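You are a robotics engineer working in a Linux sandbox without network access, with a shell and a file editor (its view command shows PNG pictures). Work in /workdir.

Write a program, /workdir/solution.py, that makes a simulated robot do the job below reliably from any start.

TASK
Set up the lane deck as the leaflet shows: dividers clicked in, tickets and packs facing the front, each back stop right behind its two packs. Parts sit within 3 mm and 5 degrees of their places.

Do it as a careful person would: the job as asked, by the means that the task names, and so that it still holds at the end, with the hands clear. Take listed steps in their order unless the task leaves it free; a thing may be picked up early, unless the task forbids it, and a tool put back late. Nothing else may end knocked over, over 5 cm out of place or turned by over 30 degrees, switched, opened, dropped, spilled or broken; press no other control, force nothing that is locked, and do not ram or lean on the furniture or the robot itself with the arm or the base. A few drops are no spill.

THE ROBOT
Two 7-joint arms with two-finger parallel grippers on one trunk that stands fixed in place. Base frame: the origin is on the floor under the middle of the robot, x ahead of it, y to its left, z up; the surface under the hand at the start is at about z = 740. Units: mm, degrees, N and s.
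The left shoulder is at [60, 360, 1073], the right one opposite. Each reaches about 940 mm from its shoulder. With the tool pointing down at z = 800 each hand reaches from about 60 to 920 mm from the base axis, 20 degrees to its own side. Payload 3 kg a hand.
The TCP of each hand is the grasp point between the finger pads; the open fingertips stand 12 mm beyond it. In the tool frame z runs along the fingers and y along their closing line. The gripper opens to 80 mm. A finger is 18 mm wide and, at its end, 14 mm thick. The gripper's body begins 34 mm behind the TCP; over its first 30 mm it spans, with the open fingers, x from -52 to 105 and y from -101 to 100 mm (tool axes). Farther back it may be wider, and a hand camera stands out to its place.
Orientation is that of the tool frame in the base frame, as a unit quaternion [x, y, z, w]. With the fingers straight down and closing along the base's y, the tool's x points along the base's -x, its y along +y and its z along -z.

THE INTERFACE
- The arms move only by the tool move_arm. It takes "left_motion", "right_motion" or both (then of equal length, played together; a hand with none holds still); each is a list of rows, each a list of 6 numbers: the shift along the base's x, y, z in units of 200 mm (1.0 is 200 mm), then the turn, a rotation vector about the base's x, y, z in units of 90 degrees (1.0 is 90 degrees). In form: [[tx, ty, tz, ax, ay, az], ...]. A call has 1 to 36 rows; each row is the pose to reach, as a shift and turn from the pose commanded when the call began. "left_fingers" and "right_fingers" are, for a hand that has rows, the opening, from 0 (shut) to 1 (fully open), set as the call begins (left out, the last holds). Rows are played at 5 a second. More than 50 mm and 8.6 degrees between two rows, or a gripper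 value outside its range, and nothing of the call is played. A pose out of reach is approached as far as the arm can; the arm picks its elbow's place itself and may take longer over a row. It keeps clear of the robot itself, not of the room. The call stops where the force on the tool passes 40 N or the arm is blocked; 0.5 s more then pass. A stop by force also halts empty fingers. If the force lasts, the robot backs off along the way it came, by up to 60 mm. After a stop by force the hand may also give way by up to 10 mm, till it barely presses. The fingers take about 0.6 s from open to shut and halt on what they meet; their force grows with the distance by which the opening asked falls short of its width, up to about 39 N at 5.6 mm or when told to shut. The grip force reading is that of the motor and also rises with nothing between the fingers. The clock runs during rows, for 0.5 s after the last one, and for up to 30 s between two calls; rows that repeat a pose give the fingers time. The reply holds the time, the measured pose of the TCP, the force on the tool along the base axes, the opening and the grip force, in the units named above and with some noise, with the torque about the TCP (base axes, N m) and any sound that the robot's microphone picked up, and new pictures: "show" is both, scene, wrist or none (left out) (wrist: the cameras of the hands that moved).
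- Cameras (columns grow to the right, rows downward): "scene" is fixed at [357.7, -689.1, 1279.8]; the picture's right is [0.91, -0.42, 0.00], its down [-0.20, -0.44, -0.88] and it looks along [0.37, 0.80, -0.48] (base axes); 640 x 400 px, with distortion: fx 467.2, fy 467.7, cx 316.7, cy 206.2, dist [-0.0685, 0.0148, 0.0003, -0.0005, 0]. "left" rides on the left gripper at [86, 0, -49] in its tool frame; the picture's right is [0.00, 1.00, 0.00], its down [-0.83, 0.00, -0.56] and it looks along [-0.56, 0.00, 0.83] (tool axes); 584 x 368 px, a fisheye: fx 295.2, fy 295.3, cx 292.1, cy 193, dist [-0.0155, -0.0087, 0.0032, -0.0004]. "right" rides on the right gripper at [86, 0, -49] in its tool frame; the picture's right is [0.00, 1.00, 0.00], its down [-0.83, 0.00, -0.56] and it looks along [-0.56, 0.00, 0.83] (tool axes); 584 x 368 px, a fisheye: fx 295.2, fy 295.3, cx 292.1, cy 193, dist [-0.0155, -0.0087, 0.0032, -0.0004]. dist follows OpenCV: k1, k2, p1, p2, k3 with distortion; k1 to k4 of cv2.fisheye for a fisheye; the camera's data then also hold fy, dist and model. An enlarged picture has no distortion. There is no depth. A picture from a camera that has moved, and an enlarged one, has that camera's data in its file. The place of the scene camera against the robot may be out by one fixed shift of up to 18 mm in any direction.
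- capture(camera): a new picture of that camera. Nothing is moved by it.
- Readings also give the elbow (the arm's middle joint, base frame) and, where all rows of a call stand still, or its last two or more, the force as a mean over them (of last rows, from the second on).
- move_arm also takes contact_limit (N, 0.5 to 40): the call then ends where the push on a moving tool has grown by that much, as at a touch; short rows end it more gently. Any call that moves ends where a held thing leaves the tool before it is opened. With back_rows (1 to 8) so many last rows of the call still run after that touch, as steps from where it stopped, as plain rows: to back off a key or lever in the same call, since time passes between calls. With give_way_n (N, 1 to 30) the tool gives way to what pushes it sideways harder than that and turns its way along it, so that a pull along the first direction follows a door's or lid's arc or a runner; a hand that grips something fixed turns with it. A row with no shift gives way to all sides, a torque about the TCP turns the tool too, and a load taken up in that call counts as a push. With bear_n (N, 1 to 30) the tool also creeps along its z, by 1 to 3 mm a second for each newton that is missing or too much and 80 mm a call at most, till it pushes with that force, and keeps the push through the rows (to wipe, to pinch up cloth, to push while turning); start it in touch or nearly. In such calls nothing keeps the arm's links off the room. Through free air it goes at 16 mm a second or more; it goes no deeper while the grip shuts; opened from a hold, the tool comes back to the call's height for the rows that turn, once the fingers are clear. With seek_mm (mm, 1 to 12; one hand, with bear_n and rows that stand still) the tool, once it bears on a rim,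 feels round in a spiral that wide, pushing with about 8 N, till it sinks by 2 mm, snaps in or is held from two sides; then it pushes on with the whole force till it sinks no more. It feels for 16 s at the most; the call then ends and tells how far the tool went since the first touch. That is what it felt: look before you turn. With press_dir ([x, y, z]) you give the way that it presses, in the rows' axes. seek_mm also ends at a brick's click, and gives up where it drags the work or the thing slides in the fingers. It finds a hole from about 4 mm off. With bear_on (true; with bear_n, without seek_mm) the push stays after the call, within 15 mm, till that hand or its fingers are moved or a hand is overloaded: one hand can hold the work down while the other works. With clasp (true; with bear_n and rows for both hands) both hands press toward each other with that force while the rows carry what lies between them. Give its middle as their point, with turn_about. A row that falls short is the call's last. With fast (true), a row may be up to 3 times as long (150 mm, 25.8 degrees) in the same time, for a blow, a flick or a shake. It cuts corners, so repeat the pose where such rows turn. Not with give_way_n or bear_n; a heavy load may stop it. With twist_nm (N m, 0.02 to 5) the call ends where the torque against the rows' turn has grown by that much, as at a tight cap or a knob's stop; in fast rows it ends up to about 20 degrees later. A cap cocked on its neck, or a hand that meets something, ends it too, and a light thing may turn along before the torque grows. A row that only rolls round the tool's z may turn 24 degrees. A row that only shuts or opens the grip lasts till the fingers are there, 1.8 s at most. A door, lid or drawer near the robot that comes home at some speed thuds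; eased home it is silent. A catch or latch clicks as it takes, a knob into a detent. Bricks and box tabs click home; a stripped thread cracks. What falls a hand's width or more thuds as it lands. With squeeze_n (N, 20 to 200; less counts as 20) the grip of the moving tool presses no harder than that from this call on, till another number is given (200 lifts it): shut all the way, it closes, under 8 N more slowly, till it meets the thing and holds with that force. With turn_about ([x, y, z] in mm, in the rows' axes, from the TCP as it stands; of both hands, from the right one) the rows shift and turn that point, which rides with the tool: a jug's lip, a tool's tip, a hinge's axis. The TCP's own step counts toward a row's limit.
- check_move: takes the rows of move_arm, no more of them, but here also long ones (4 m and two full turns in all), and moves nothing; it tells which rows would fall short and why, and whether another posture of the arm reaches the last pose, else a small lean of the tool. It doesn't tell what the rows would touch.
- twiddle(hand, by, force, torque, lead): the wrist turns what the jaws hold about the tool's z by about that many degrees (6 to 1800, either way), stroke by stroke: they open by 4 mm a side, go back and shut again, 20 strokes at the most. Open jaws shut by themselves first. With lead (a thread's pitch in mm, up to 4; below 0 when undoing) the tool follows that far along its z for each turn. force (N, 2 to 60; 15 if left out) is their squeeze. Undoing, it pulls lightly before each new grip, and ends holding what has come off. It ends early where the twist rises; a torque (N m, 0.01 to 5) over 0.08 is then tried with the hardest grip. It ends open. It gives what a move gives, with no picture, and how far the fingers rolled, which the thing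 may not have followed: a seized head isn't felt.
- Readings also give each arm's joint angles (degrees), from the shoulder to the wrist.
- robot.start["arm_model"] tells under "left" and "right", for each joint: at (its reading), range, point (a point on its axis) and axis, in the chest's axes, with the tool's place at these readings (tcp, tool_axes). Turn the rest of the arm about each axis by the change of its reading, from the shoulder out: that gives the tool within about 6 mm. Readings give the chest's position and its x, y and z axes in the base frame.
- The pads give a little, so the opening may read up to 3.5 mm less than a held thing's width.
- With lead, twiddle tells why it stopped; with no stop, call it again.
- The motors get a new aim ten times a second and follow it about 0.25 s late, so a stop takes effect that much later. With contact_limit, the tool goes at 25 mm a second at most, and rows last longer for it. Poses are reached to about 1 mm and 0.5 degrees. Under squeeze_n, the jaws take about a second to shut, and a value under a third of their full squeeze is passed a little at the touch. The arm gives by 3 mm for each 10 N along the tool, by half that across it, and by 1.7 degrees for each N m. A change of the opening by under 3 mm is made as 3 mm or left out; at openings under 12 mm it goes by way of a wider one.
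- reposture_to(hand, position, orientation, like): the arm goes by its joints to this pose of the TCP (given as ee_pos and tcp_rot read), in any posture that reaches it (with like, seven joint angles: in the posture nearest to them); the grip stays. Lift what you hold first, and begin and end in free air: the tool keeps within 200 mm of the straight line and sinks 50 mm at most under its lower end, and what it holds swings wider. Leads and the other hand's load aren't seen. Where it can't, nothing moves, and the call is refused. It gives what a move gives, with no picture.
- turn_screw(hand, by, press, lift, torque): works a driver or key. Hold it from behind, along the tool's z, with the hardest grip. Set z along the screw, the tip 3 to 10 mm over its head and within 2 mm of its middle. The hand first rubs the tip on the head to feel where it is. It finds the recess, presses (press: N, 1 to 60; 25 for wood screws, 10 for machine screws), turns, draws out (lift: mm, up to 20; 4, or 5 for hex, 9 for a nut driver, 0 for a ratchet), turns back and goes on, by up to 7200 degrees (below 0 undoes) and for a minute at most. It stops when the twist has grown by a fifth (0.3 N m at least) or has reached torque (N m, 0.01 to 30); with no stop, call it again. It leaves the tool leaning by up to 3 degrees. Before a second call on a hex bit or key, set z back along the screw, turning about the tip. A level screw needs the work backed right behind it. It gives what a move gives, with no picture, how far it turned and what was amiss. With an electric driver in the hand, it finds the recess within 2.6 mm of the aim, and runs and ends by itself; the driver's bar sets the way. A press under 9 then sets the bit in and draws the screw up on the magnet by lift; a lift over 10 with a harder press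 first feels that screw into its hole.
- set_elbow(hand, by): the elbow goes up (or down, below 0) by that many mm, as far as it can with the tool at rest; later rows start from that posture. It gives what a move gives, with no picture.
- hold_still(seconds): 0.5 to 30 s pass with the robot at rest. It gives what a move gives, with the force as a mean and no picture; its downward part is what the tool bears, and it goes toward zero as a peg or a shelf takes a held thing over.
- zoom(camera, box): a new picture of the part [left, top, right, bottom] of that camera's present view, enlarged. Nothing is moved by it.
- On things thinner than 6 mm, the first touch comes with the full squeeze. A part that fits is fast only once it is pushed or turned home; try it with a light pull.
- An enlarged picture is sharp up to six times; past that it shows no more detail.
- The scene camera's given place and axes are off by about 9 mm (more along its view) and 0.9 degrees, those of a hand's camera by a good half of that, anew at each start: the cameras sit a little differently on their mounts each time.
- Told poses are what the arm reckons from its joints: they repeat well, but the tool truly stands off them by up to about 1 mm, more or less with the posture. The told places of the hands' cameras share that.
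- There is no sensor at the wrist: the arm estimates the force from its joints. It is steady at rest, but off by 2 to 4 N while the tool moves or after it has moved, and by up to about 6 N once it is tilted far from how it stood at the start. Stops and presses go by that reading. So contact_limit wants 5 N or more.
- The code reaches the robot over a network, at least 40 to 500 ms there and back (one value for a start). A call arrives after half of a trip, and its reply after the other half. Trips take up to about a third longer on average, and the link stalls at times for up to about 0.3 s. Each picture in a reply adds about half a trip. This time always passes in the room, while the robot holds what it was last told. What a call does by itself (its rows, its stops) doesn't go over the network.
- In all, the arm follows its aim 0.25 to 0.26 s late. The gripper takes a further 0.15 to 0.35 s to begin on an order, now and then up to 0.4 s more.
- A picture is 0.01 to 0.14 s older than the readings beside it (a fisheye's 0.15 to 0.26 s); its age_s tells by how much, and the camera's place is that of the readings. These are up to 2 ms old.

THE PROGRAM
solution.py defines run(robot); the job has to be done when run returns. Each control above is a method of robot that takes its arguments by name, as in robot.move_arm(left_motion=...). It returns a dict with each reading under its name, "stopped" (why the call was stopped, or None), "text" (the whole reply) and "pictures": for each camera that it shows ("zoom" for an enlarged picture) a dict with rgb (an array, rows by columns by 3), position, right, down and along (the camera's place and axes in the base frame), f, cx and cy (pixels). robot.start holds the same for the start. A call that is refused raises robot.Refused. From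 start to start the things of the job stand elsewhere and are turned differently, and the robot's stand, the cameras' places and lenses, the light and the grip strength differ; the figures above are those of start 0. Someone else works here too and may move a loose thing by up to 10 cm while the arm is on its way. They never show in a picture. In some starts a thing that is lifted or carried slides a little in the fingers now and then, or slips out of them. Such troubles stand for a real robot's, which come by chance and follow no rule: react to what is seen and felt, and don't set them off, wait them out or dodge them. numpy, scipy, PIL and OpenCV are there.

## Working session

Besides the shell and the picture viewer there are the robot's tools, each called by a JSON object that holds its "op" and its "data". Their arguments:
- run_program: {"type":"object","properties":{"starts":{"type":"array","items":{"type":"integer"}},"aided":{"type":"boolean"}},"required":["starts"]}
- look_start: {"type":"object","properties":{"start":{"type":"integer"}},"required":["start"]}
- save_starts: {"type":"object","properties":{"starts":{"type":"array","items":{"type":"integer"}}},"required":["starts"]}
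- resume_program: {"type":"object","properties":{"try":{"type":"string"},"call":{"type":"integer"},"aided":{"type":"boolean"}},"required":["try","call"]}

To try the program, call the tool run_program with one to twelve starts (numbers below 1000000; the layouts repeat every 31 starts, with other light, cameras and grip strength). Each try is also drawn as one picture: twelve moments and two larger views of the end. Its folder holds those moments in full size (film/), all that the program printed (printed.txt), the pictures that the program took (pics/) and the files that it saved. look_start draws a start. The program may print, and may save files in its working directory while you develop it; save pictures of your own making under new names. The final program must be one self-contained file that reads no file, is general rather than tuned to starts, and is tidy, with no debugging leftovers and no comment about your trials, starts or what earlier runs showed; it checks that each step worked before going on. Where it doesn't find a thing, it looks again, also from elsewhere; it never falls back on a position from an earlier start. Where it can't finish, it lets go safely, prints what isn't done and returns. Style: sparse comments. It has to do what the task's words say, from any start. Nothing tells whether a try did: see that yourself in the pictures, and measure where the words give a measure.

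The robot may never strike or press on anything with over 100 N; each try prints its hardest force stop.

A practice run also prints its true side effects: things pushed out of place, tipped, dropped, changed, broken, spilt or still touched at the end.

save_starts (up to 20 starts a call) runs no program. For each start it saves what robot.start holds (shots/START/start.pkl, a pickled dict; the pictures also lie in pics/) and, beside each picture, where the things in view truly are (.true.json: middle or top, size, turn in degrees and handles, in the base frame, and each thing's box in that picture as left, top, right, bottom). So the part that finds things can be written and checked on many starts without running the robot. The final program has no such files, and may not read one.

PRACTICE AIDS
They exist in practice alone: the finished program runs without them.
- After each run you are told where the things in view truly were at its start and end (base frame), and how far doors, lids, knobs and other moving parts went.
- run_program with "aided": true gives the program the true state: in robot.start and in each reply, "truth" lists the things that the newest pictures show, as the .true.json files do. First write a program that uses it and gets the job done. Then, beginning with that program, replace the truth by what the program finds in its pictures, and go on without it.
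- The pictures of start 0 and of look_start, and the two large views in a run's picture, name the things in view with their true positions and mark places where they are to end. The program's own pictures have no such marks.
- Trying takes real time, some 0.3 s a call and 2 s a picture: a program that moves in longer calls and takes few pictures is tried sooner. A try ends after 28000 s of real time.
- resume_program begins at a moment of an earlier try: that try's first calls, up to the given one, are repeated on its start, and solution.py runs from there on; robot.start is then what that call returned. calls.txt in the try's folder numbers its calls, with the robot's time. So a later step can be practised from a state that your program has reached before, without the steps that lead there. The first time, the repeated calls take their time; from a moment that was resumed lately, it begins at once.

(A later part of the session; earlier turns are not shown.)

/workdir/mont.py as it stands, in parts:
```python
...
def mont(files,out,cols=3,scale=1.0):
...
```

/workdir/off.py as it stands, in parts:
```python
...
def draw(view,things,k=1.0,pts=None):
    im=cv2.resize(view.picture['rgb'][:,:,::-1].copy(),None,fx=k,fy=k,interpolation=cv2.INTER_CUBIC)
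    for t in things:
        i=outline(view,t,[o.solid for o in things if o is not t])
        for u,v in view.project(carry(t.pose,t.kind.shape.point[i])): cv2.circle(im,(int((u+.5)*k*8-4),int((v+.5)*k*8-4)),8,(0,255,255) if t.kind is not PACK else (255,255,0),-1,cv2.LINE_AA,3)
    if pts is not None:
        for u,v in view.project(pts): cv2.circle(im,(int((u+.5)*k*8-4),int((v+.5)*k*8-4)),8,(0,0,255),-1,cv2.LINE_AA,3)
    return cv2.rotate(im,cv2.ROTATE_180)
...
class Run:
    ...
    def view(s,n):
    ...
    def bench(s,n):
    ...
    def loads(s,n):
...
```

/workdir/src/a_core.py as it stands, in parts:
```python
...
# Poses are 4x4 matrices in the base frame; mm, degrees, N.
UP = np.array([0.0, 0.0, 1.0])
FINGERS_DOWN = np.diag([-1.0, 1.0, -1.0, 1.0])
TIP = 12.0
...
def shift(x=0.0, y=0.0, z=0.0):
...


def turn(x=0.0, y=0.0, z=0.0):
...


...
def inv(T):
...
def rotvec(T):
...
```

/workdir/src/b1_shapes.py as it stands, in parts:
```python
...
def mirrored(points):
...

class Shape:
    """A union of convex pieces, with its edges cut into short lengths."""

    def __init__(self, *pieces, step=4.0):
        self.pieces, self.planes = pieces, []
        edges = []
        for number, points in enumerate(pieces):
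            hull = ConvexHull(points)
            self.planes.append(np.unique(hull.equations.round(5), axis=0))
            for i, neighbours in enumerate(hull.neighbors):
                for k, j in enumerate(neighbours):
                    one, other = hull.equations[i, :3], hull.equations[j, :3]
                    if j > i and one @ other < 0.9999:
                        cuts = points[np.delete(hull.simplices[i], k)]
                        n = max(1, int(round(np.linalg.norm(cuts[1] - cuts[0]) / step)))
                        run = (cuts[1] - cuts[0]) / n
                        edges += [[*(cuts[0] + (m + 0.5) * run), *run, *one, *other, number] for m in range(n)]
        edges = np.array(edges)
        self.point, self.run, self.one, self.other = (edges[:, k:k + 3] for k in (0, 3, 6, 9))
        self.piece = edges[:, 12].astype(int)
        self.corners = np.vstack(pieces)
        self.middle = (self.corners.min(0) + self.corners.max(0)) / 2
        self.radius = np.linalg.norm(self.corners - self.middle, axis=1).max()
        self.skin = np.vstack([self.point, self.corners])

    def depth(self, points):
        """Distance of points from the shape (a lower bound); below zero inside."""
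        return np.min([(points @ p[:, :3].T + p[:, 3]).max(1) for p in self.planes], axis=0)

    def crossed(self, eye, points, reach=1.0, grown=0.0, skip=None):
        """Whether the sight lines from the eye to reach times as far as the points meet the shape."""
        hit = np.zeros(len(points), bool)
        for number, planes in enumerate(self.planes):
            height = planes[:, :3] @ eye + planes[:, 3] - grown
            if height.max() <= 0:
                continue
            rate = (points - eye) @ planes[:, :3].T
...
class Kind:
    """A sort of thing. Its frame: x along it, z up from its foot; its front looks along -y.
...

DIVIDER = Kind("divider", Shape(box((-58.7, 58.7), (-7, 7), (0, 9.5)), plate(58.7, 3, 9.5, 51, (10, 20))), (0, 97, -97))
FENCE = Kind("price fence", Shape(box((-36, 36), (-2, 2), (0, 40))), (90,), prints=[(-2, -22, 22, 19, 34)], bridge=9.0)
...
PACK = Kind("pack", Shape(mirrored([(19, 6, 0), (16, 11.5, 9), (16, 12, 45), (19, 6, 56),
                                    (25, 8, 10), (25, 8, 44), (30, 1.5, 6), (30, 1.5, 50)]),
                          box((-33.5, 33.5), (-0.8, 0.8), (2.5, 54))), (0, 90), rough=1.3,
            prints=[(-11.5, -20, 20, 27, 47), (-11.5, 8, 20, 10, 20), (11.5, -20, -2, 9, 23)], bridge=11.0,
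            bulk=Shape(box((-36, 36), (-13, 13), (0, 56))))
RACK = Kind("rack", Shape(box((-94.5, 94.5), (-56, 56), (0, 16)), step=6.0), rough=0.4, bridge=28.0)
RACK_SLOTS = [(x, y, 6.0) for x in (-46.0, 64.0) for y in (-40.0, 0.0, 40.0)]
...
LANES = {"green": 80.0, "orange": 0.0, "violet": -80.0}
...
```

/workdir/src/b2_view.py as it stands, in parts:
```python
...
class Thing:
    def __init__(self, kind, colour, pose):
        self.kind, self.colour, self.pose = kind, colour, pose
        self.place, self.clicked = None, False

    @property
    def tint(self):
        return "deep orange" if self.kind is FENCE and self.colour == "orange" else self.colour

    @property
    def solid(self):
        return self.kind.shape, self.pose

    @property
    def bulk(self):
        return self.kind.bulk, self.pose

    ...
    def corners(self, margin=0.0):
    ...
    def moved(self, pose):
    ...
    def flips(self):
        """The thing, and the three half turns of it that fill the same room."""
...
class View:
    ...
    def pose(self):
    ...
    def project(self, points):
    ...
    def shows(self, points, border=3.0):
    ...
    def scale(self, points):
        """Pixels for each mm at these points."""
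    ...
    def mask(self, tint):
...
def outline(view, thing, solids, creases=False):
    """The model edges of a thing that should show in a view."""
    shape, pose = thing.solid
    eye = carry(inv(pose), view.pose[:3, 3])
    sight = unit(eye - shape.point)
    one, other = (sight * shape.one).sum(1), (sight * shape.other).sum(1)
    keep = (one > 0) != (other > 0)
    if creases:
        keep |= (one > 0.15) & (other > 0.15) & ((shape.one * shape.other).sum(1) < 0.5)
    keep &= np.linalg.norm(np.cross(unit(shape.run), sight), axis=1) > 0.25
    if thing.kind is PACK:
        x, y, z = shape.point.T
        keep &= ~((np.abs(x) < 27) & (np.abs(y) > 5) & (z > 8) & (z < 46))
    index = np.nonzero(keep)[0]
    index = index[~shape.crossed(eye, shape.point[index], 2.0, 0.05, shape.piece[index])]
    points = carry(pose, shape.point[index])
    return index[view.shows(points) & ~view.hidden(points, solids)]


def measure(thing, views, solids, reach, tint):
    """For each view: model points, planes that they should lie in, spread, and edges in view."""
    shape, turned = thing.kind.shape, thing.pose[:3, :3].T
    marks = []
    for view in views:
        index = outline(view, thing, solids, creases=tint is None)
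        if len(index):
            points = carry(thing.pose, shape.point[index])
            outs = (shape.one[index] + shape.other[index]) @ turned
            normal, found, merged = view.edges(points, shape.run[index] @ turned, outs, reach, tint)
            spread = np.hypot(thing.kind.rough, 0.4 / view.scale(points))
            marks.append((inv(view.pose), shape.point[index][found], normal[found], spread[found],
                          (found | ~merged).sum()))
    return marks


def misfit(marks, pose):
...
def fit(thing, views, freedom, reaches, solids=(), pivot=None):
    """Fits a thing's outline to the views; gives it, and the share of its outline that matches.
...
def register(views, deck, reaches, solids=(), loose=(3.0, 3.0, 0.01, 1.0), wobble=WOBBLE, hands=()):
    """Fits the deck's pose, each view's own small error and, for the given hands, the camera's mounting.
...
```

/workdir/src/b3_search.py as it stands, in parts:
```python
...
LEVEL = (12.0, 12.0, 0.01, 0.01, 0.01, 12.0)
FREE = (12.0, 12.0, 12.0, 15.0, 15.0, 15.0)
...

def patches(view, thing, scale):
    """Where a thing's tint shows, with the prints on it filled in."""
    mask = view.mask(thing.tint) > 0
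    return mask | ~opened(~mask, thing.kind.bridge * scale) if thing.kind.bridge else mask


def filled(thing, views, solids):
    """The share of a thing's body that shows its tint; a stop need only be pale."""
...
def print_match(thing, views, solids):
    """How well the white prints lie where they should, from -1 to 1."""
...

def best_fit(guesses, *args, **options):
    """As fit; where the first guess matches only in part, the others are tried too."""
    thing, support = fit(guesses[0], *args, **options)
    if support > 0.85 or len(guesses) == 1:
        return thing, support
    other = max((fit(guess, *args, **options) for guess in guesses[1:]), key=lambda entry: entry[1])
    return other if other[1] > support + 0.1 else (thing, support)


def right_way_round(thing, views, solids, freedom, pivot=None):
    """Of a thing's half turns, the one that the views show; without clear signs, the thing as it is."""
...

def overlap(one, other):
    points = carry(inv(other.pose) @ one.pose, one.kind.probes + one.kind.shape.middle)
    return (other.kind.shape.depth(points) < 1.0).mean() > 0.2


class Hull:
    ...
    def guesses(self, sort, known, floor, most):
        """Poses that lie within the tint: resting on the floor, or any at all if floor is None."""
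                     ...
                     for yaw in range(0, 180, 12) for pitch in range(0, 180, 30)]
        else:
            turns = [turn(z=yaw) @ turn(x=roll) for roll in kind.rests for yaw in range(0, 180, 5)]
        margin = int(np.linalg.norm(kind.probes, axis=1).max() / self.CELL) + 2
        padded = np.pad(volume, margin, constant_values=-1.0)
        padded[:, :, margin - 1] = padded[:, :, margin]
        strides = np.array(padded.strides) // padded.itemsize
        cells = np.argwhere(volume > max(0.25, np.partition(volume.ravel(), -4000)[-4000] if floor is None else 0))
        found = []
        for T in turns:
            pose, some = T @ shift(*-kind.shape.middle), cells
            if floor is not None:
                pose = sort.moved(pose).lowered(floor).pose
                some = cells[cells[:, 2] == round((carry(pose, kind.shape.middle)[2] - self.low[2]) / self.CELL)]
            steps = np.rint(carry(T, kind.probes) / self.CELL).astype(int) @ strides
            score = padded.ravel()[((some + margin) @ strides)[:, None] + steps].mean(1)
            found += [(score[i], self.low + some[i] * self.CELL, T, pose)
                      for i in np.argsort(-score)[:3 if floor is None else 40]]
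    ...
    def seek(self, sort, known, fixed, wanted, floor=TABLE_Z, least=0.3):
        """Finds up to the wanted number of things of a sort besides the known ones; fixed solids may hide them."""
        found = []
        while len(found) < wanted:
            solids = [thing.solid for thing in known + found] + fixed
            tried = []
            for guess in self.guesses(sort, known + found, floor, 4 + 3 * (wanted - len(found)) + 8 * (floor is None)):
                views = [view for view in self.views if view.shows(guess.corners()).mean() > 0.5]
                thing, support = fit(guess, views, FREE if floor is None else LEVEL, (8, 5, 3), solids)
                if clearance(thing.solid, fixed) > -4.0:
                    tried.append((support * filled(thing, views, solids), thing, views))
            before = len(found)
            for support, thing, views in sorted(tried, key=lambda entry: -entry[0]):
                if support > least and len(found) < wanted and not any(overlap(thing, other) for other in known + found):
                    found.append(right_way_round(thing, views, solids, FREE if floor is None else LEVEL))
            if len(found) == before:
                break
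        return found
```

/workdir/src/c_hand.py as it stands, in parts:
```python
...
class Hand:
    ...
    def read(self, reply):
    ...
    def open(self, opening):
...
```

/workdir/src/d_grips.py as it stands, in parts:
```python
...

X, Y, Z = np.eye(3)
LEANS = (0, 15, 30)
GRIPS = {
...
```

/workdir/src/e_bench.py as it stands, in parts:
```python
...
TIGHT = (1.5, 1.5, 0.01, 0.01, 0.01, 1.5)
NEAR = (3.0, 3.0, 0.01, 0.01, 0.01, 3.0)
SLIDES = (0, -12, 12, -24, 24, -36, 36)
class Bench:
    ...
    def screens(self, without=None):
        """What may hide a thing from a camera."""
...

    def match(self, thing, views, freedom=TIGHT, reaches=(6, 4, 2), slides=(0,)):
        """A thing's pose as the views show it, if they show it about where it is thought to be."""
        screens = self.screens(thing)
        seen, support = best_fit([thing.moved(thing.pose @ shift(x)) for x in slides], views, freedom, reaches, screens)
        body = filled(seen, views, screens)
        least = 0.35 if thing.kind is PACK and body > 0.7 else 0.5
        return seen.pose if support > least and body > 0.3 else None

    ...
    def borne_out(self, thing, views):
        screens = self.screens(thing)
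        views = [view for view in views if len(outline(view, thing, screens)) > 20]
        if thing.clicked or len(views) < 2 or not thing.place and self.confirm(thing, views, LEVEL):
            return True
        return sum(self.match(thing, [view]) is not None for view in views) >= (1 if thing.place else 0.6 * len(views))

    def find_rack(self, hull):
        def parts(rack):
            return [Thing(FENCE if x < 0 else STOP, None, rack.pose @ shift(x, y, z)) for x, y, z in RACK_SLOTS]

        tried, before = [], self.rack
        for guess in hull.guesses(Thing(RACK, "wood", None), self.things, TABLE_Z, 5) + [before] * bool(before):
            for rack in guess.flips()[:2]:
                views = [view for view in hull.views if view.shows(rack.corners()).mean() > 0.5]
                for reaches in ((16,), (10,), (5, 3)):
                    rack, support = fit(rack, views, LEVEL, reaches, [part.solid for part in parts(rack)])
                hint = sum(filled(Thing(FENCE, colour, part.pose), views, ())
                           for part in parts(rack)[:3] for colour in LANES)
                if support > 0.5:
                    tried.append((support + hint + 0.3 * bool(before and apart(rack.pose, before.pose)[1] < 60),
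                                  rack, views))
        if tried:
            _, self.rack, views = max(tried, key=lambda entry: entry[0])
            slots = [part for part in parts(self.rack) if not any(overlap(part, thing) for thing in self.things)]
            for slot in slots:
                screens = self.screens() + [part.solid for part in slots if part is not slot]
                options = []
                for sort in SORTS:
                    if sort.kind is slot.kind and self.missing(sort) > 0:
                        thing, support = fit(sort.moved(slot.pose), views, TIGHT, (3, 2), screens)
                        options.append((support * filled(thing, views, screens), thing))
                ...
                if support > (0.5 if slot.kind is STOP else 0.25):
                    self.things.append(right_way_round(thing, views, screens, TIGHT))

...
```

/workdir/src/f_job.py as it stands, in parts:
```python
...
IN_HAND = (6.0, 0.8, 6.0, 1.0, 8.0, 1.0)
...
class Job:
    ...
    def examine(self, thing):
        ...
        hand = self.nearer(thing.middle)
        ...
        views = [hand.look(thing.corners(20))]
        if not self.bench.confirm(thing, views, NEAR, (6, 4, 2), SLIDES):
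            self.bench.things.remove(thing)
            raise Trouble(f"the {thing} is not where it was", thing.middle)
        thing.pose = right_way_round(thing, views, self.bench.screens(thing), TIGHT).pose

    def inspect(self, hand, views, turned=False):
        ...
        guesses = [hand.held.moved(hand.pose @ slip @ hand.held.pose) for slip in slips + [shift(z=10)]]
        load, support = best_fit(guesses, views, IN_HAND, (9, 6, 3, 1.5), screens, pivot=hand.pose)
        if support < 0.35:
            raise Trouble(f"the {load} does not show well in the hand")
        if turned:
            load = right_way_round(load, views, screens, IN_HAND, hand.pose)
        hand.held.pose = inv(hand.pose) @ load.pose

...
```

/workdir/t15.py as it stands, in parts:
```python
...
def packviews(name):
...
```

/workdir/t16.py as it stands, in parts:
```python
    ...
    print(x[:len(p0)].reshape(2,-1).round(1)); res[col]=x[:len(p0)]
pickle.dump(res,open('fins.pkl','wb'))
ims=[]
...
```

View /workdir/v/a.png

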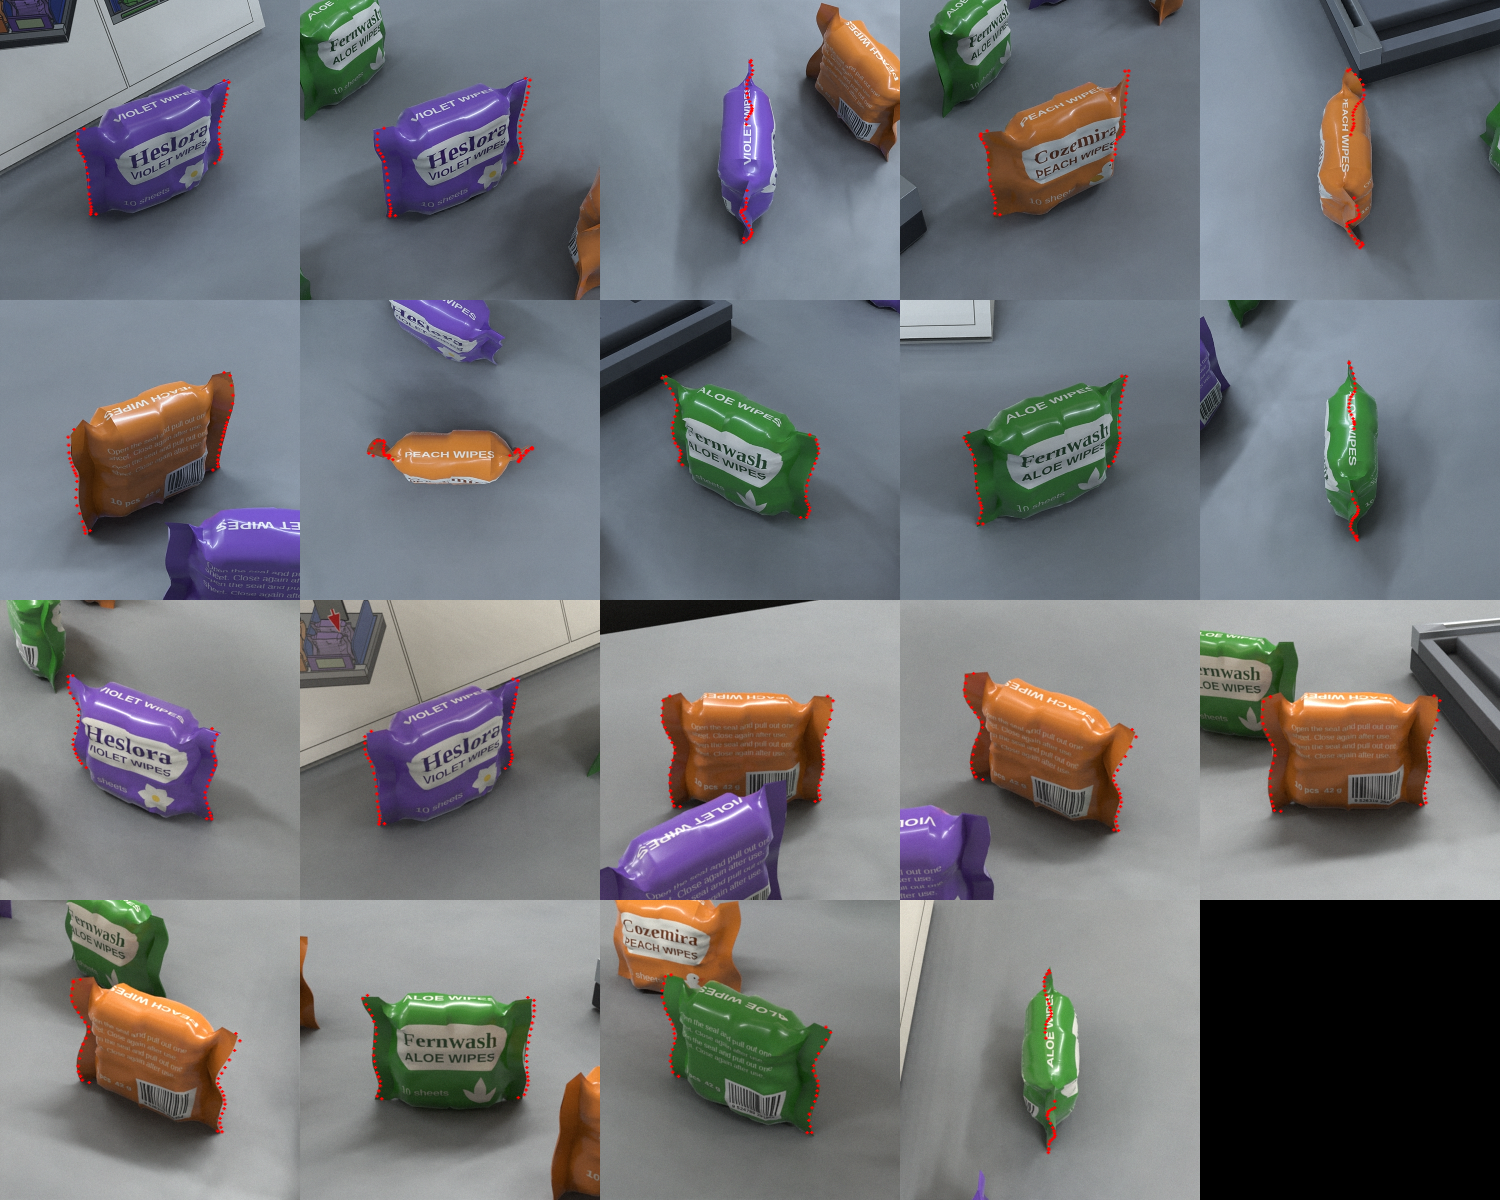

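```bash
cd /workdir && python3 - <<'E'
import pickle,numpy as np
def sub(f,a,b,n=1):
    s=open(f).read(); assert s.count(a)==n,(f,a,s.count(a)); open(f,'w').write(s.replace(a,b))
A='src/b1_shapes.py'; V='src/b2_view.py'; F='src/f_job.py'; B='src/e_bench.py'; S='src/b3_search.py'
s=open(A).read()
a=s.index('class Shape:'); b=s.index('        self.corners = np.vstack(pieces)')
s=s[:a]+'''class Shape:
    """A union of convex pieces, with its edges cut into short lengths.

    rims: lines that stand in for the edges of the last piece, a thin sheet in the xz plane.
    """

    def __init__(self, *pieces, step=4.0, rims=()):
        self.pieces, self.planes = pieces, []
        edges = []

        def add(a, b, one, other):
            n = max(1, int(round(np.linalg.norm(b - a) / step)))
            edges.extend([*(a + (m + 0.5) * (b - a) / n), *(b - a) / n, *one, *other, number] for m in range(n))

        for number, points in enumerate(pieces):
            hull = ConvexHull(points)
            self.planes.append(np.unique(hull.equations.round(5), axis=0))
            for i, k in np.ndindex(hull.neighbors.shape) if points is not pieces[-1] or not rims else ():
                one, other = hull.equations[[i, hull.neighbors[i, k]], :3]
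                if hull.neighbors[i, k] > i and one @ other < 0.9999:
                    add(*points[np.delete(hull.simplices[i], k)], one, other)
        for rim in rims:
            for a, b in zip(rim, rim[1:]):
                out = 1e-4 * np.cross(Y, b - a)
                add(a, b, out + Y, out - Y)
        edges = np.array(edges)
        self.point, self.run, self.one, self.other = (edges[:, k:k + 3] for k in (0, 3, 6, 9))
        self.piece = edges[:, 12].astype(int)
'''+s[b:]
res=pickle.load(open('fins.pkl','rb'))
rows=[]
for col in ('green','orange','violet'):
    q=res[col].reshape(2,-1)
    f=lambda v:'('+', '.join(f'{(round(x,1)+0.0):g}' for x in v)+')'
    rows.append(f'    "{col}": pouch(({f(q[0,:2])}, {f(-q[0,2:9])}, {f(q[0,9:])}),\n'+' '*(len(col)+14)+f'({f(q[1,:2])}, {f(q[1,2:9])}, {f(q[1,9:])}))')
a=s.index('RACK = Kind(')
s=s[:a]+'POUCHES = {\n'+',\n'.join(rows).replace('), (-3','),\n'+' '*0+'@(-3').replace('\n@',' ')+'}\n'+s[a:]
s=s.replace('''DIVIDER = Kind("divider"''','''def pouch(*seals):
    """A pack with the wavy rims of its two seals, each given by its span of z and its x and y from the foot up."""
    rims = []
    for span, x, y in seals:
        rim, inward = np.c_[x, y, np.linspace(*span, len(x))], 5.0 * np.sign(x[0]) * X
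        rim = np.vstack([rim[0] * [1, 0.6, 1] - inward, rim, rim[-1] * [1, 0.6, 1] - inward])
        rims.append(rim if x[0] > 0 else rim[::-1])
    return Shape(*PACK.shape.pieces, step=3.3, rims=rims)


DIVIDER = Kind("divider"''')
open(A,'w').write(s)
sub('src/a_core.py','UP = np.array([0.0, 0.0, 1.0])\n','X, Y, Z = np.eye(3)\n')
sub('src/d_grips.py','X, Y, Z = np.eye(3)\n','')
sub(V,'''    @property
    def solid(self):
        return self.kind.shape, self.pose
''','''    @property
    def solid(self):
        return POUCHES[self.colour] if self.kind is PACK else self.kind.shape, self.pose
''')
sub(V,'''    shape, turned = thing.kind.shape, thing.pose[:3, :3].T
''','''    shape, turned = thing.solid[0], thing.pose[:3, :3].T
    rough = np.where(shape.piece == 1, min(thing.kind.rough, 0.4), thing.kind.rough)
''')
sub(V,'np.hypot(thing.kind.rough, 0.4 / view.scale(points))','np.hypot(rough[index], 0.4 / view.scale(points))')
s=open(S).read()
a=s.index('def best_fit('); b=s.index('def overlap(')
s=s[:a]+'''def fit_any_way(thing, views, freedom, reaches, solids, pivot=None):
    """As fit, for that half turn of the thing which the views show; without clear signs, the thing as it is."""
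    tried = []
    for number, flip in enumerate(thing.flips()):
        flip, support = fit(flip, views, freedom, reaches, solids, pivot)
        rating = support + print_match(flip, views, solids) + 0.015 * (number == 0) + 0.3 * flip.upright
        tried.append((rating, flip, support))
    return max(tried, key=lambda entry: entry[0])[1:]


def best_fit(fitter, guesses, *args):
    """Fits the first guess, and the others too if it matches only in part."""
    thing, support = fitter(guesses[0], *args)
    if support > 0.85 or len(guesses) == 1:
        return thing, support
    other = max((fitter(guess, *args) for guess in guesses[1:]), key=lambda entry: entry[1])
    return other if other[1] > support + 0.1 else (thing, support)


'''+s[b:]
s=s.replace('''                thing, support = fit(guess, views, FREE if floor is None else LEVEL, (8, 5, 3), solids)
''','''                thing, support = (fit_any_way if sort.kind is PACK else fit)(guess, views, freedom, (8, 5, 3), solids)
''').replace('''right_way_round(thing, views, solids, FREE if floor is None else LEVEL))''','''fit_any_way(thing, views, freedom, (4, 2), solids)[0])''').replace('''        found = []
        while len(found) < wanted:''','''        found, freedom = [], FREE if floor is None else LEVEL
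        while len(found) < wanted:''')
open(S,'w').write(s)
sub(B,'right_way_round(thing, views, screens, TIGHT))','fit_any_way(thing, views, TIGHT, (4, 2), screens)[0])')
sub(B,'reaches=(6, 4, 2), slides=(0,)):','reaches=(6, 4, 2), slides=(0,), fitter=fit):')
sub(B,'''        seen, support = best_fit([thing.moved(thing.pose @ shift(x)) for x in slides], views, freedom, reaches, screens)
''','''        guesses = [thing.moved(thing.pose @ shift(x)) for x in slides]
        seen, support = best_fit(fitter, guesses, views, freedom, reaches, screens)
''')
sub(F,'''NEAR, (6, 4, 2), SLIDES):''','''NEAR, (6, 4, 2), SLIDES, fit_any_way):''')
sub(F,'''        thing.pose = right_way_round(thing, views, self.bench.screens(thing), TIGHT).pose
''','')
sub(F,'''best_fit(guesses, views, IN_HAND, (9, 6, 3, 1.5), screens, pivot=hand.pose)''','''best_fit(fit_any_way if turned else fit, guesses, views, IN_HAND, (9, 6, 3, 1.5),
                                 screens, hand.pose)''')
sub(F,'''        if turned:
            load = right_way_round(load, views, screens, IN_HAND, hand.pose)
''','')
E
grep -n "UP\b" src/*.py; sed -n '/^POUCHES/,/^RACK =/p' src/b1_shapes.py
sed -i 's/t.kind.shape.point\[i\]/t.solid[0].point[i]/' off.py
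cat > t17.py <<'E'
from t15 import *
for name in('017_start33','017_start54'):
    E=[]
    for v,t,T in packviews(name):
        g=t.moved(shift(2,-2)@t.pose@turn(z=183))
        s,sup=fit_any_way(g,[v],NEAR,(6,4,2),[o.solid for o in T if o is not t])
        d=inv(t.pose)@s.pose; E.append(np.r_[d[:2,3],rotvec(d)[2],sup])
    E=np.array(E); print(name,'rms',np.sqrt((E**2).mean(0)),'max',np.abs(E).max(0),'minsup',np.sort(E[:,3])[:4])
R=Run('015_start32')
for n in range(74,len(R.R)):
    r=R.R[n]
    if r['tag'].endswith('gauge') and R.R[n+1]['tag']==r['tag'] and n%2==0:
        b=R.bench(n); V=[R.view(n),R.view(n+1)]; L=R.loads(n)[0]; register(V,b.deck,(3,2,1.2),b.screens()[:-1]+[L.solid])
        s,sup=fit_any_way(L,V,IN_HAND,(9,6,3,1.5),b.screens(),L.tool)
        x=min(R.R[n+1]['truth'],key=lambda x:np.linalg.norm(x['centre']-s.middle))
        print(n,s,'err',s.middle-x['centre'],'tilt',np.degrees(np.arccos(s.pose[2,2])).round(1),x['tilt'],round(sup,2))
    if r['tag'].endswith('check') and n%2==0:
        b=R.bench(n); V=[R.view(n),R.view(n+1)]; register(V,b.deck,(3,2,1.2),[t.solid for t in b.things]); t=b.things[-1]
        s,sup=fit(t,V,(2,2,1.5,2,2,2),(4,2.5,1.5),b.screens(t))
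        x=min(R.R[n+1]['truth'],key=lambda x:np.linalg.norm(x['centre']-s.middle))
        print(n,'check',s,'err',s.middle-x['centre'],'tilt',np.degrees(np.arccos(s.pose[2,2])).round(1),x['tilt'],round(sup,2))
R=Run('017_start54'); ims=[]
for n in(10,11,12):
    v=R.view(n); u=v.project(np.array([811.,151,766])).astype(int)
    c=lambda im:cv2.resize(im[max(0,u[1]-50):u[1]+50,max(0,u[0]-70):u[0]+70],None,fx=3,fy=3,interpolation=cv2.INTER_CUBIC)
    ims+=[c(v.picture['rgb'][:,:,::-1]),c(np.uint8(np.dstack([v.mask('wood'),v.mask('orange'),v.mask('deep orange')])*255))]
mont(ims,'v/a.png',2)
E
python3 t17.py
```

```text
POUCHES = {
    "green": pouch(((-0.3, 55.6), (-35.7, -32.8, -34.1, -34.6, -32.5, -34.2, -37), (1.3, 0.8, -2, -1.4, 1.4, 0.7, -2.1)),
                   ((-0.2, 53.9), (33.2, 34.7, 33, 32.3, 33.5, 34.5, 33.3), (2.4, 1.6, -1.4, -0.3, 1.8, 2.2, -0.7))),
    "orange": pouch(((-0.5, 54.2), (-34.7, -32.8, -34.3, -33.6, -31.6, -34.3, -36.2), (1.7, 3.1, 2.4, 4.6, 8.2, 7.2, 0)),
                    ((-1, 55.8), (33.2, 34, 34.3, 31.2, 33.2, 34.9, 33.5), (5.3, 7.4, 2.2, -1, 2.6, 5, 3.3))),
    "violet": pouch(((-0.5, 55.1), (-33.6, -33.9, -34.5, -32.5, -32.5, -35.3, -34.3), (3, -0.5, -1.6, 1.6, 3.5, 1.2, 0.9)),
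                    ((-0.4, 54), (35.9, 35, 32, 33, 34.7, 32.9, 34.3), (1.2, -1.6, -2.1, 0.5, 0.6, -2.3, -1.3)))}
RACK = Kind("rack", Shape(box((-94.5, 94.5), (-56, 56), (0, 16)), step=6.0), rough=0.4, bridge=28.0)
017_start33 rms [ 1.03  0.64 41.45  0.74] max [  4.24   1.92 179.     0.9 ] minsup [0.42 0.54 0.57 0.61]
017_start54 rms [ 1.11  0.64 59.01  0.72] max [  2.41   2.92 179.72   0.88] minsup [0.38 0.53 0.56 0.58]
76 violet pack err [0.51 0.42 0.31] tilt 0.2 0 0.72
78 check violet pack err [ 0.74 -1.2  -0.03] tilt 0.3 0 0.65
82 orange pack err [ 0.42 -1.05  0.47] tilt 0.6 0 0.68
84 check orange pack err [-0.16 -0.36 -0.61] tilt 1.3 0 0.72
86 check orange pack err [-0.51 -0.04 -0.99] tilt 1.3 0 0.62
90 green pack err [ 0.4  -0.55  0.05] tilt 0.7 1 0.69
92 check green pack err [ 0.84 -2.   -0.46] tilt 0.4 0 0.65
96 green pack err [-0.   -1.46  0.01] tilt 1.5 1 0.67
98 check green pack err [ 0.66 -1.75 -0.29] tilt 0.6 0 0.59
100 check green pack err [ 0.28  0.05 -0.5 ] tilt 0.8 0 0.6
104 orange pack err [ 0.44 -1.36  0.64] tilt 0.7 1 0.58
106 orange pack err [ 0.82 -1.56 -0.04] tilt 5.3 5 0.56
```

View /workdir/v/a.png

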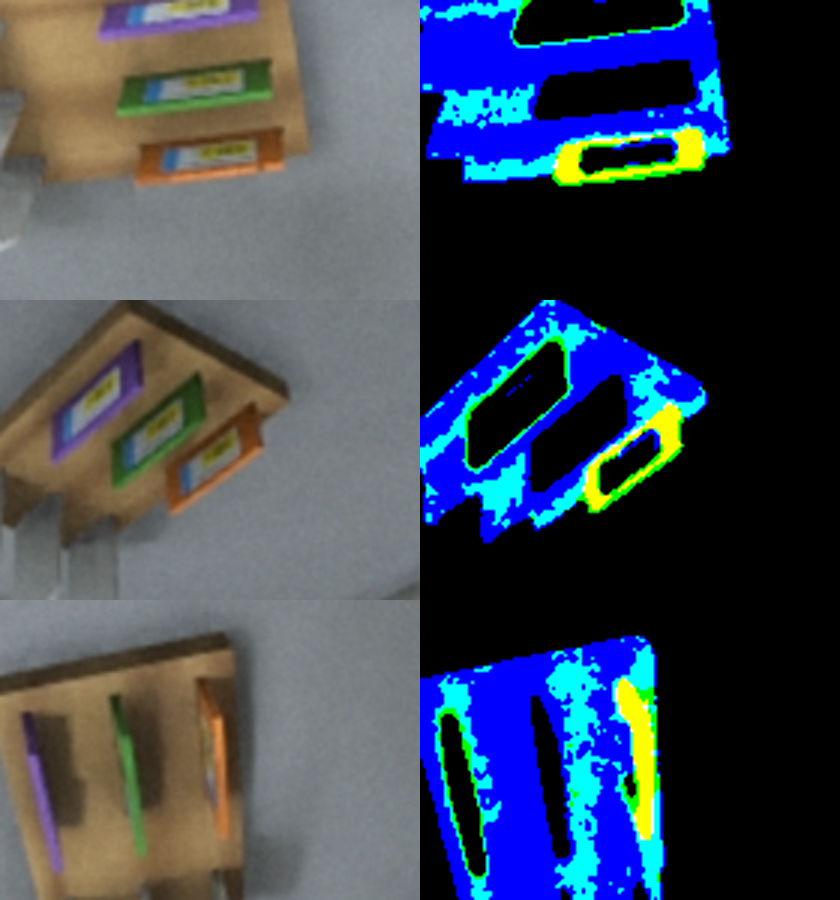

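```bash
cd /workdir && cat > t18.py <<'E'
from t15 import *
R=Run('017_start54'); b=R.bench(16); V=[R.view(n) for n in range(10,16)]
register(V,b.deck,(3,2,1.2))
views=[v for v in V if v.shows(b.rack.corners()).mean()>.5]; print([v.n for v in views])
for col,sl in zip(('violet','green','orange'),RACK_SLOTS[:3]):
  for sl in RACK_SLOTS[:3]:
    t=Thing(FENCE,col,b.rack.pose@shift(*sl)); sc=[o.solid for o in b.things if not overlap(o,t)]+[b.rack.solid]
    s,sup=fit(t,views,TIGHT,(3,2),sc)
    if sup>0.1: print(col,t.middle,s.middle,sup,filled(s,views,sc),[(round(fit(s,[v],TIGHT,(2,),sc)[1],2),round(filled(s,[v],sc),2)) for v in views])
print(Run('015_start32').bench(80).deck[:3,3])
ims=[]
for name in('017_start33','017_start54'):
    for v,t,T in packviews(name):
        g=t.moved(shift(2,-2)@t.pose@turn(z=183)); sc=[o.solid for o in T if o is not t]
        s,sup=fit_any_way(g,[v],NEAR,(6,4,2),sc)
        d=inv(t.pose)@s.pose
        if abs(rotvec(d)[2])>90 or sup<0.6 or np.abs(d[:2,3]).max()>2:
            print(name,v.n,d[:2,3],rotvec(d),round(sup,2),round(fit(t,[v],NEAR,(4,2),sc)[1],2),[round(print_match(f,[v],sc),2) for f in t.flips()])
            ims.append(draw(v,[t],380/max(v.size)))
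mont(ims,'v/a.png',4)
E
python3 t18.py
```

```text
[10, 11, 12, 13, 14, 15]
violet [731.46 137.27 766.  ] [731.73 136.95 766.  ] 0.7085129008073618 0.53346354 [(np.float64(0.96), np.float32(0.55)), (np.float64(0.92), np.float32(0.71)), (np.float64(0.8), np.float32(0.9)), (np.float64(0.81), np.float32(0.41)), (0.0, 0.0), (0.0, np.float32(0.09))]
green [770.97 143.52 766.  ] [771.34 143.12 766.  ] 0.6888913335100635 0.50593597 [(np.float64(0.94), np.float32(0.46)), (np.float64(0.85), np.float32(0.62)), (np.float64(0.79), np.float32(0.97)), (np.float64(0.63), np.float32(0.37)), (0.0, 0.0), (np.float64(0.22), np.float32(0.09))]
orange [810.48 149.78 766.  ] [810.94 149.39 766.  ] 0.4556689102722948 0.53045386 [(np.float64(0.92), np.float32(0.99)), (np.float64(0.64), np.float32(0.58)), (np.float64(0.49), np.float32(0.61)), (0.0, np.float32(0.1)), (0.0, 0.0), (0.0, np.float32(0.11))]
[623.79   9.41 767.59]
017_start33 24 [-2.2   0.55] [ -0.  -0. 179.] 0.66 0.54 [np.float64(0.0), np.float64(0.0), np.float64(0.0), np.float64(0.0)]
017_start33 33 [-4.24  0.47] [   0.32 -180.      0.  ] 0.7 0.55 [np.float64(0.0), np.float64(0.0), np.float64(0.0), np.float64(0.0)]
017_start33 40 [-0.18  1.92] [-0.  -0.  -0.5] 0.57 0.71 [np.float64(0.0), np.float64(0.0), np.float64(0.0), np.float64(0.0)]
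017_start33 47 [1.99 1.08] [  -0.     -0.   -177.54] 0.42 0.45 [np.float64(0.0), np.float64(0.0), np.float64(0.0), np.float64(0.0)]
017_start33 51 [-0.35  0.69] [0.   0.   0.19] 0.54 0.58 [np.float64(0.0), np.float64(0.0), np.float64(0.0), np.float64(0.0)]
017_start54 20 [-1.22 -0.8 ] [ -0.    -0.   179.45] 0.62 0.72 [np.float64(0.0), np.float64(0.0), np.float64(0.0), np.float64(0.0)]
017_start54 21 [ 1.04 -0.48] [  -0.    -0.  -179.6] 0.68 0.74 [np.float64(0.0), np.float64(0.0), np.float64(0.0), np.float64(0.0)]
017_start54 25 [-0.86 -0.25] [ -0.  -0. 179.] 0.66 0.72 [np.float64(0.0), np.float64(0.0), np.float64(0.0), np.float64(0.0)]
017_start54 26 [ 1.83 -0.66] [  -0.     -0.   -179.72] 0.64 0.7 [np.float64(0.0), np.float64(0.0), np.float64(0.0), np.float64(0.0)]
017_start54 34 [0.36 0.07] [ 0. -0. -0.] 0.53 0.46 [np.float64(0.0), np.float64(0.0), np.float64(0.0), np.float64(0.0)]
017_start54 38 [ 1.13 -1.06] [ 0.   -0.    0.01] 0.56 0.58 [np.float64(0.84), np.float64(-0.35), np.float64(0.03), np.float64(-0.47)]
017_start54 41 [ 2.41 -0.14] [ 0.    0.   -0.97] 0.79 0.77 [np.float64(0.0), np.float64(0.0), np.float64(0.0), np.float64(0.0)]
017_start54 42 [ 2.   -2.92] [ 0.   -0.    5.23] 0.38 0.63 [np.float64(0.0), np.float64(0.0), np.float64(0.0), np.float64(0.0)]
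017_start54 48 [-2.39  0.24] [ 0.  -0.   0.9] 0.58 0.54 [np.float64(0.0), np.float64(0.0), np.float64(0.0), np.float64(0.0)]
```

View /workdir/v/a.png

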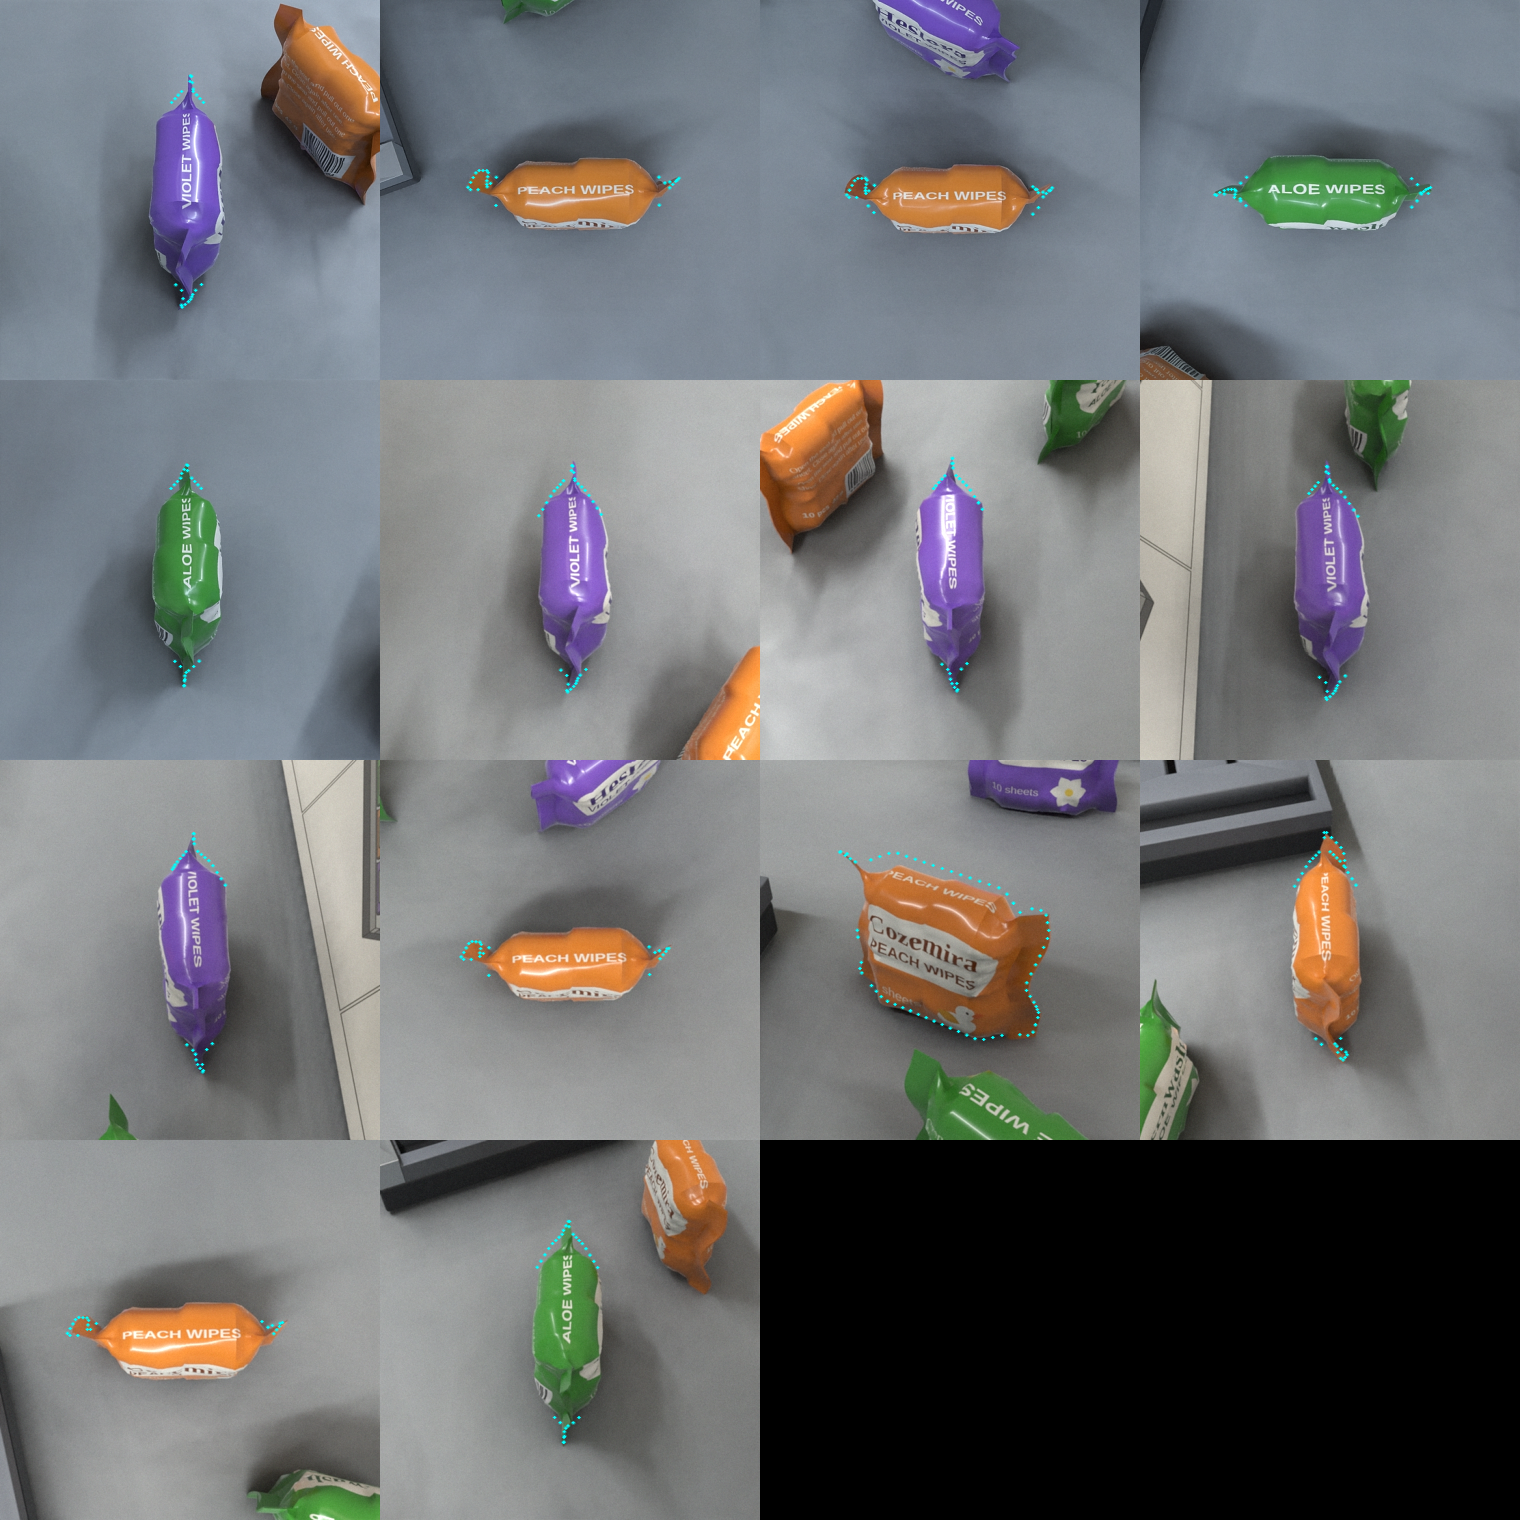

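```bash
cd /workdir && python3 - <<'E'
def sub(f,a,b,n=1):
    s=open(f).read(); assert s.count(a)==n,(f,a,s.count(a)); open(f,'w').write(s.replace(a,b))
V='src/b2_view.py'; B='src/e_bench.py'; S='src/b3_search.py'
sub(V,'''    if thing.kind is PACK:
        x, y, z = shape.point.T
        keep &= ~((np.abs(x) < 27) & (np.abs(y) > 5) & (z > 8) & (z < 46))
''','''    x, y, z = shape.point.T
    for side, left, right, low, high in thing.kind.prints if thing.kind is PACK else ():
        keep &= ~((y / side > 0.5) & (x > left - 6) & (x < right + 6) & (z > low - 2) & (z < high + 2))
''')
sub(S,'''def patches(''','''def best_views(thing, views):
    """The views that show a thing, without the distant ones."""
    views = sorted((view for view in views if view.shows(thing.corners()).mean() > 0.5),
                   key=lambda view: -view.scale(thing.middle))
    return views[:3] + [view for view in views[3:] if view.scale(thing.middle) > 0.8 * views[0].scale(thing.middle)]


def patches(''')
sub(S,'''views = [view for view in self.views if view.shows(guess.corners()).mean() > 0.5]''','views = best_views(guess, self.views)')
sub(B,'''views = [view for view in hull.views if view.shows(rack.corners()).mean() > 0.5]''','views = best_views(rack, hull.views)')
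sub(B,'''views = [view for view in views if len(outline(view, thing, screens)) > 20]''','''views = best_views(thing, [view for view in views if len(outline(view, thing, screens)) > 20])''')
E
cat > t19.py <<'E'
from t15 import *
import off
D=packviews('017_start33')+packviews('017_start54')
D=[(v,fit(t,[v],(0.7,0.7,.01,.01,.01,0.5),(3,2,1.5),[o.solid for o in T if o is not t])[0],[o.bulk for o in T if o is not t]) for v,t,T in D]
res=pickle.load(open('fins.pkl','rb'))
P=np.array([(19,6,0),(16,11.5,9),(16,12,45),(19,6,56),(25,8,10),(25,8,44),(30,1.5,6),(30,1.5,50)],float)
def cost(P,show=False):
    sh=Shape(mirrored(P),PACK.shape.pieces[1],step=3.3,rims=[np.array([[33,0,20],[33,0,22.]])])
    for c in LANES: off.POUCHES[c]=sh
    tot=0;n=0;al=[]
    for v,t,sc in D:
        m=measure(t,[v],sc,3.0,t.colour)
        if m:
            r=misfit(m,t.pose)*m[0][3]; tot+=np.exp(-.5*(r/0.9)**2).sum(); n+=m[0][4]; al+=list(r)
    if show: print('found',len(al)/n,'mad',np.median(np.abs(al)),'n',n)
    return tot/n
best=cost(P,True); print(best)
for step in(1.5,1.5,0.75,0.75):
    for i,j in np.ndindex(P.shape):
        for s in(step,-step):
            Q=P.copy(); Q[i,j]+=s
            if Q[i,1]<0.5 or not 0<=Q[i,2]<=56: continue
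            c=cost(Q)
            if c>best+1e-3: best,P=c,Q; break
    print(best,P.tolist(),flush=True)
cost(P,True)
E
time python3 t19.py
```

```text
found 0.8201624815361891 mad 1.0948456919797351 n 2708
0.3964427092635818
0.655248354086627 [[17.5, 4.5, 0.0], [17.5, 11.5, 9.0], [16.0, 12.0, 45.0], [17.5, 4.5, 54.5], [23.5, 8.0, 10.0], [23.5, 8.0, 44.0], [28.5, 1.5, 4.5], [28.5, 1.5, 48.5]]
0.6740899999711387 [[17.5, 4.5, 0.0], [17.5, 11.5, 9.0], [16.0, 12.0, 43.5], [16.0, 4.5, 54.5], [23.5, 8.0, 11.5], [23.5, 8.0, 45.5], [28.5, 1.5, 4.5], [27.0, 1.5, 47.0]]
0.7008181583460421 [[17.5, 4.5, 0.0], [16.75, 11.5, 8.25], [16.0, 11.25, 43.5], [16.0, 4.5, 54.5], [23.5, 8.0, 12.25], [23.5, 8.0, 45.5], [27.75, 1.5, 4.5], [27.0, 1.5, 47.0]]
0.7008181583460421 [[17.5, 4.5, 0.0], [16.75, 11.5, 8.25], [16.0, 11.25, 43.5], [16.0, 4.5, 54.5], [23.5, 8.0, 12.25], [23.5, 8.0, 45.5], [27.75, 1.5, 4.5], [27.0, 1.5, 47.0]]
found 0.9358215748748293 mad 0.5332838324553357 n 2197
real	0m28.503s
user	0m28.367s
sys	0m0.352s
```

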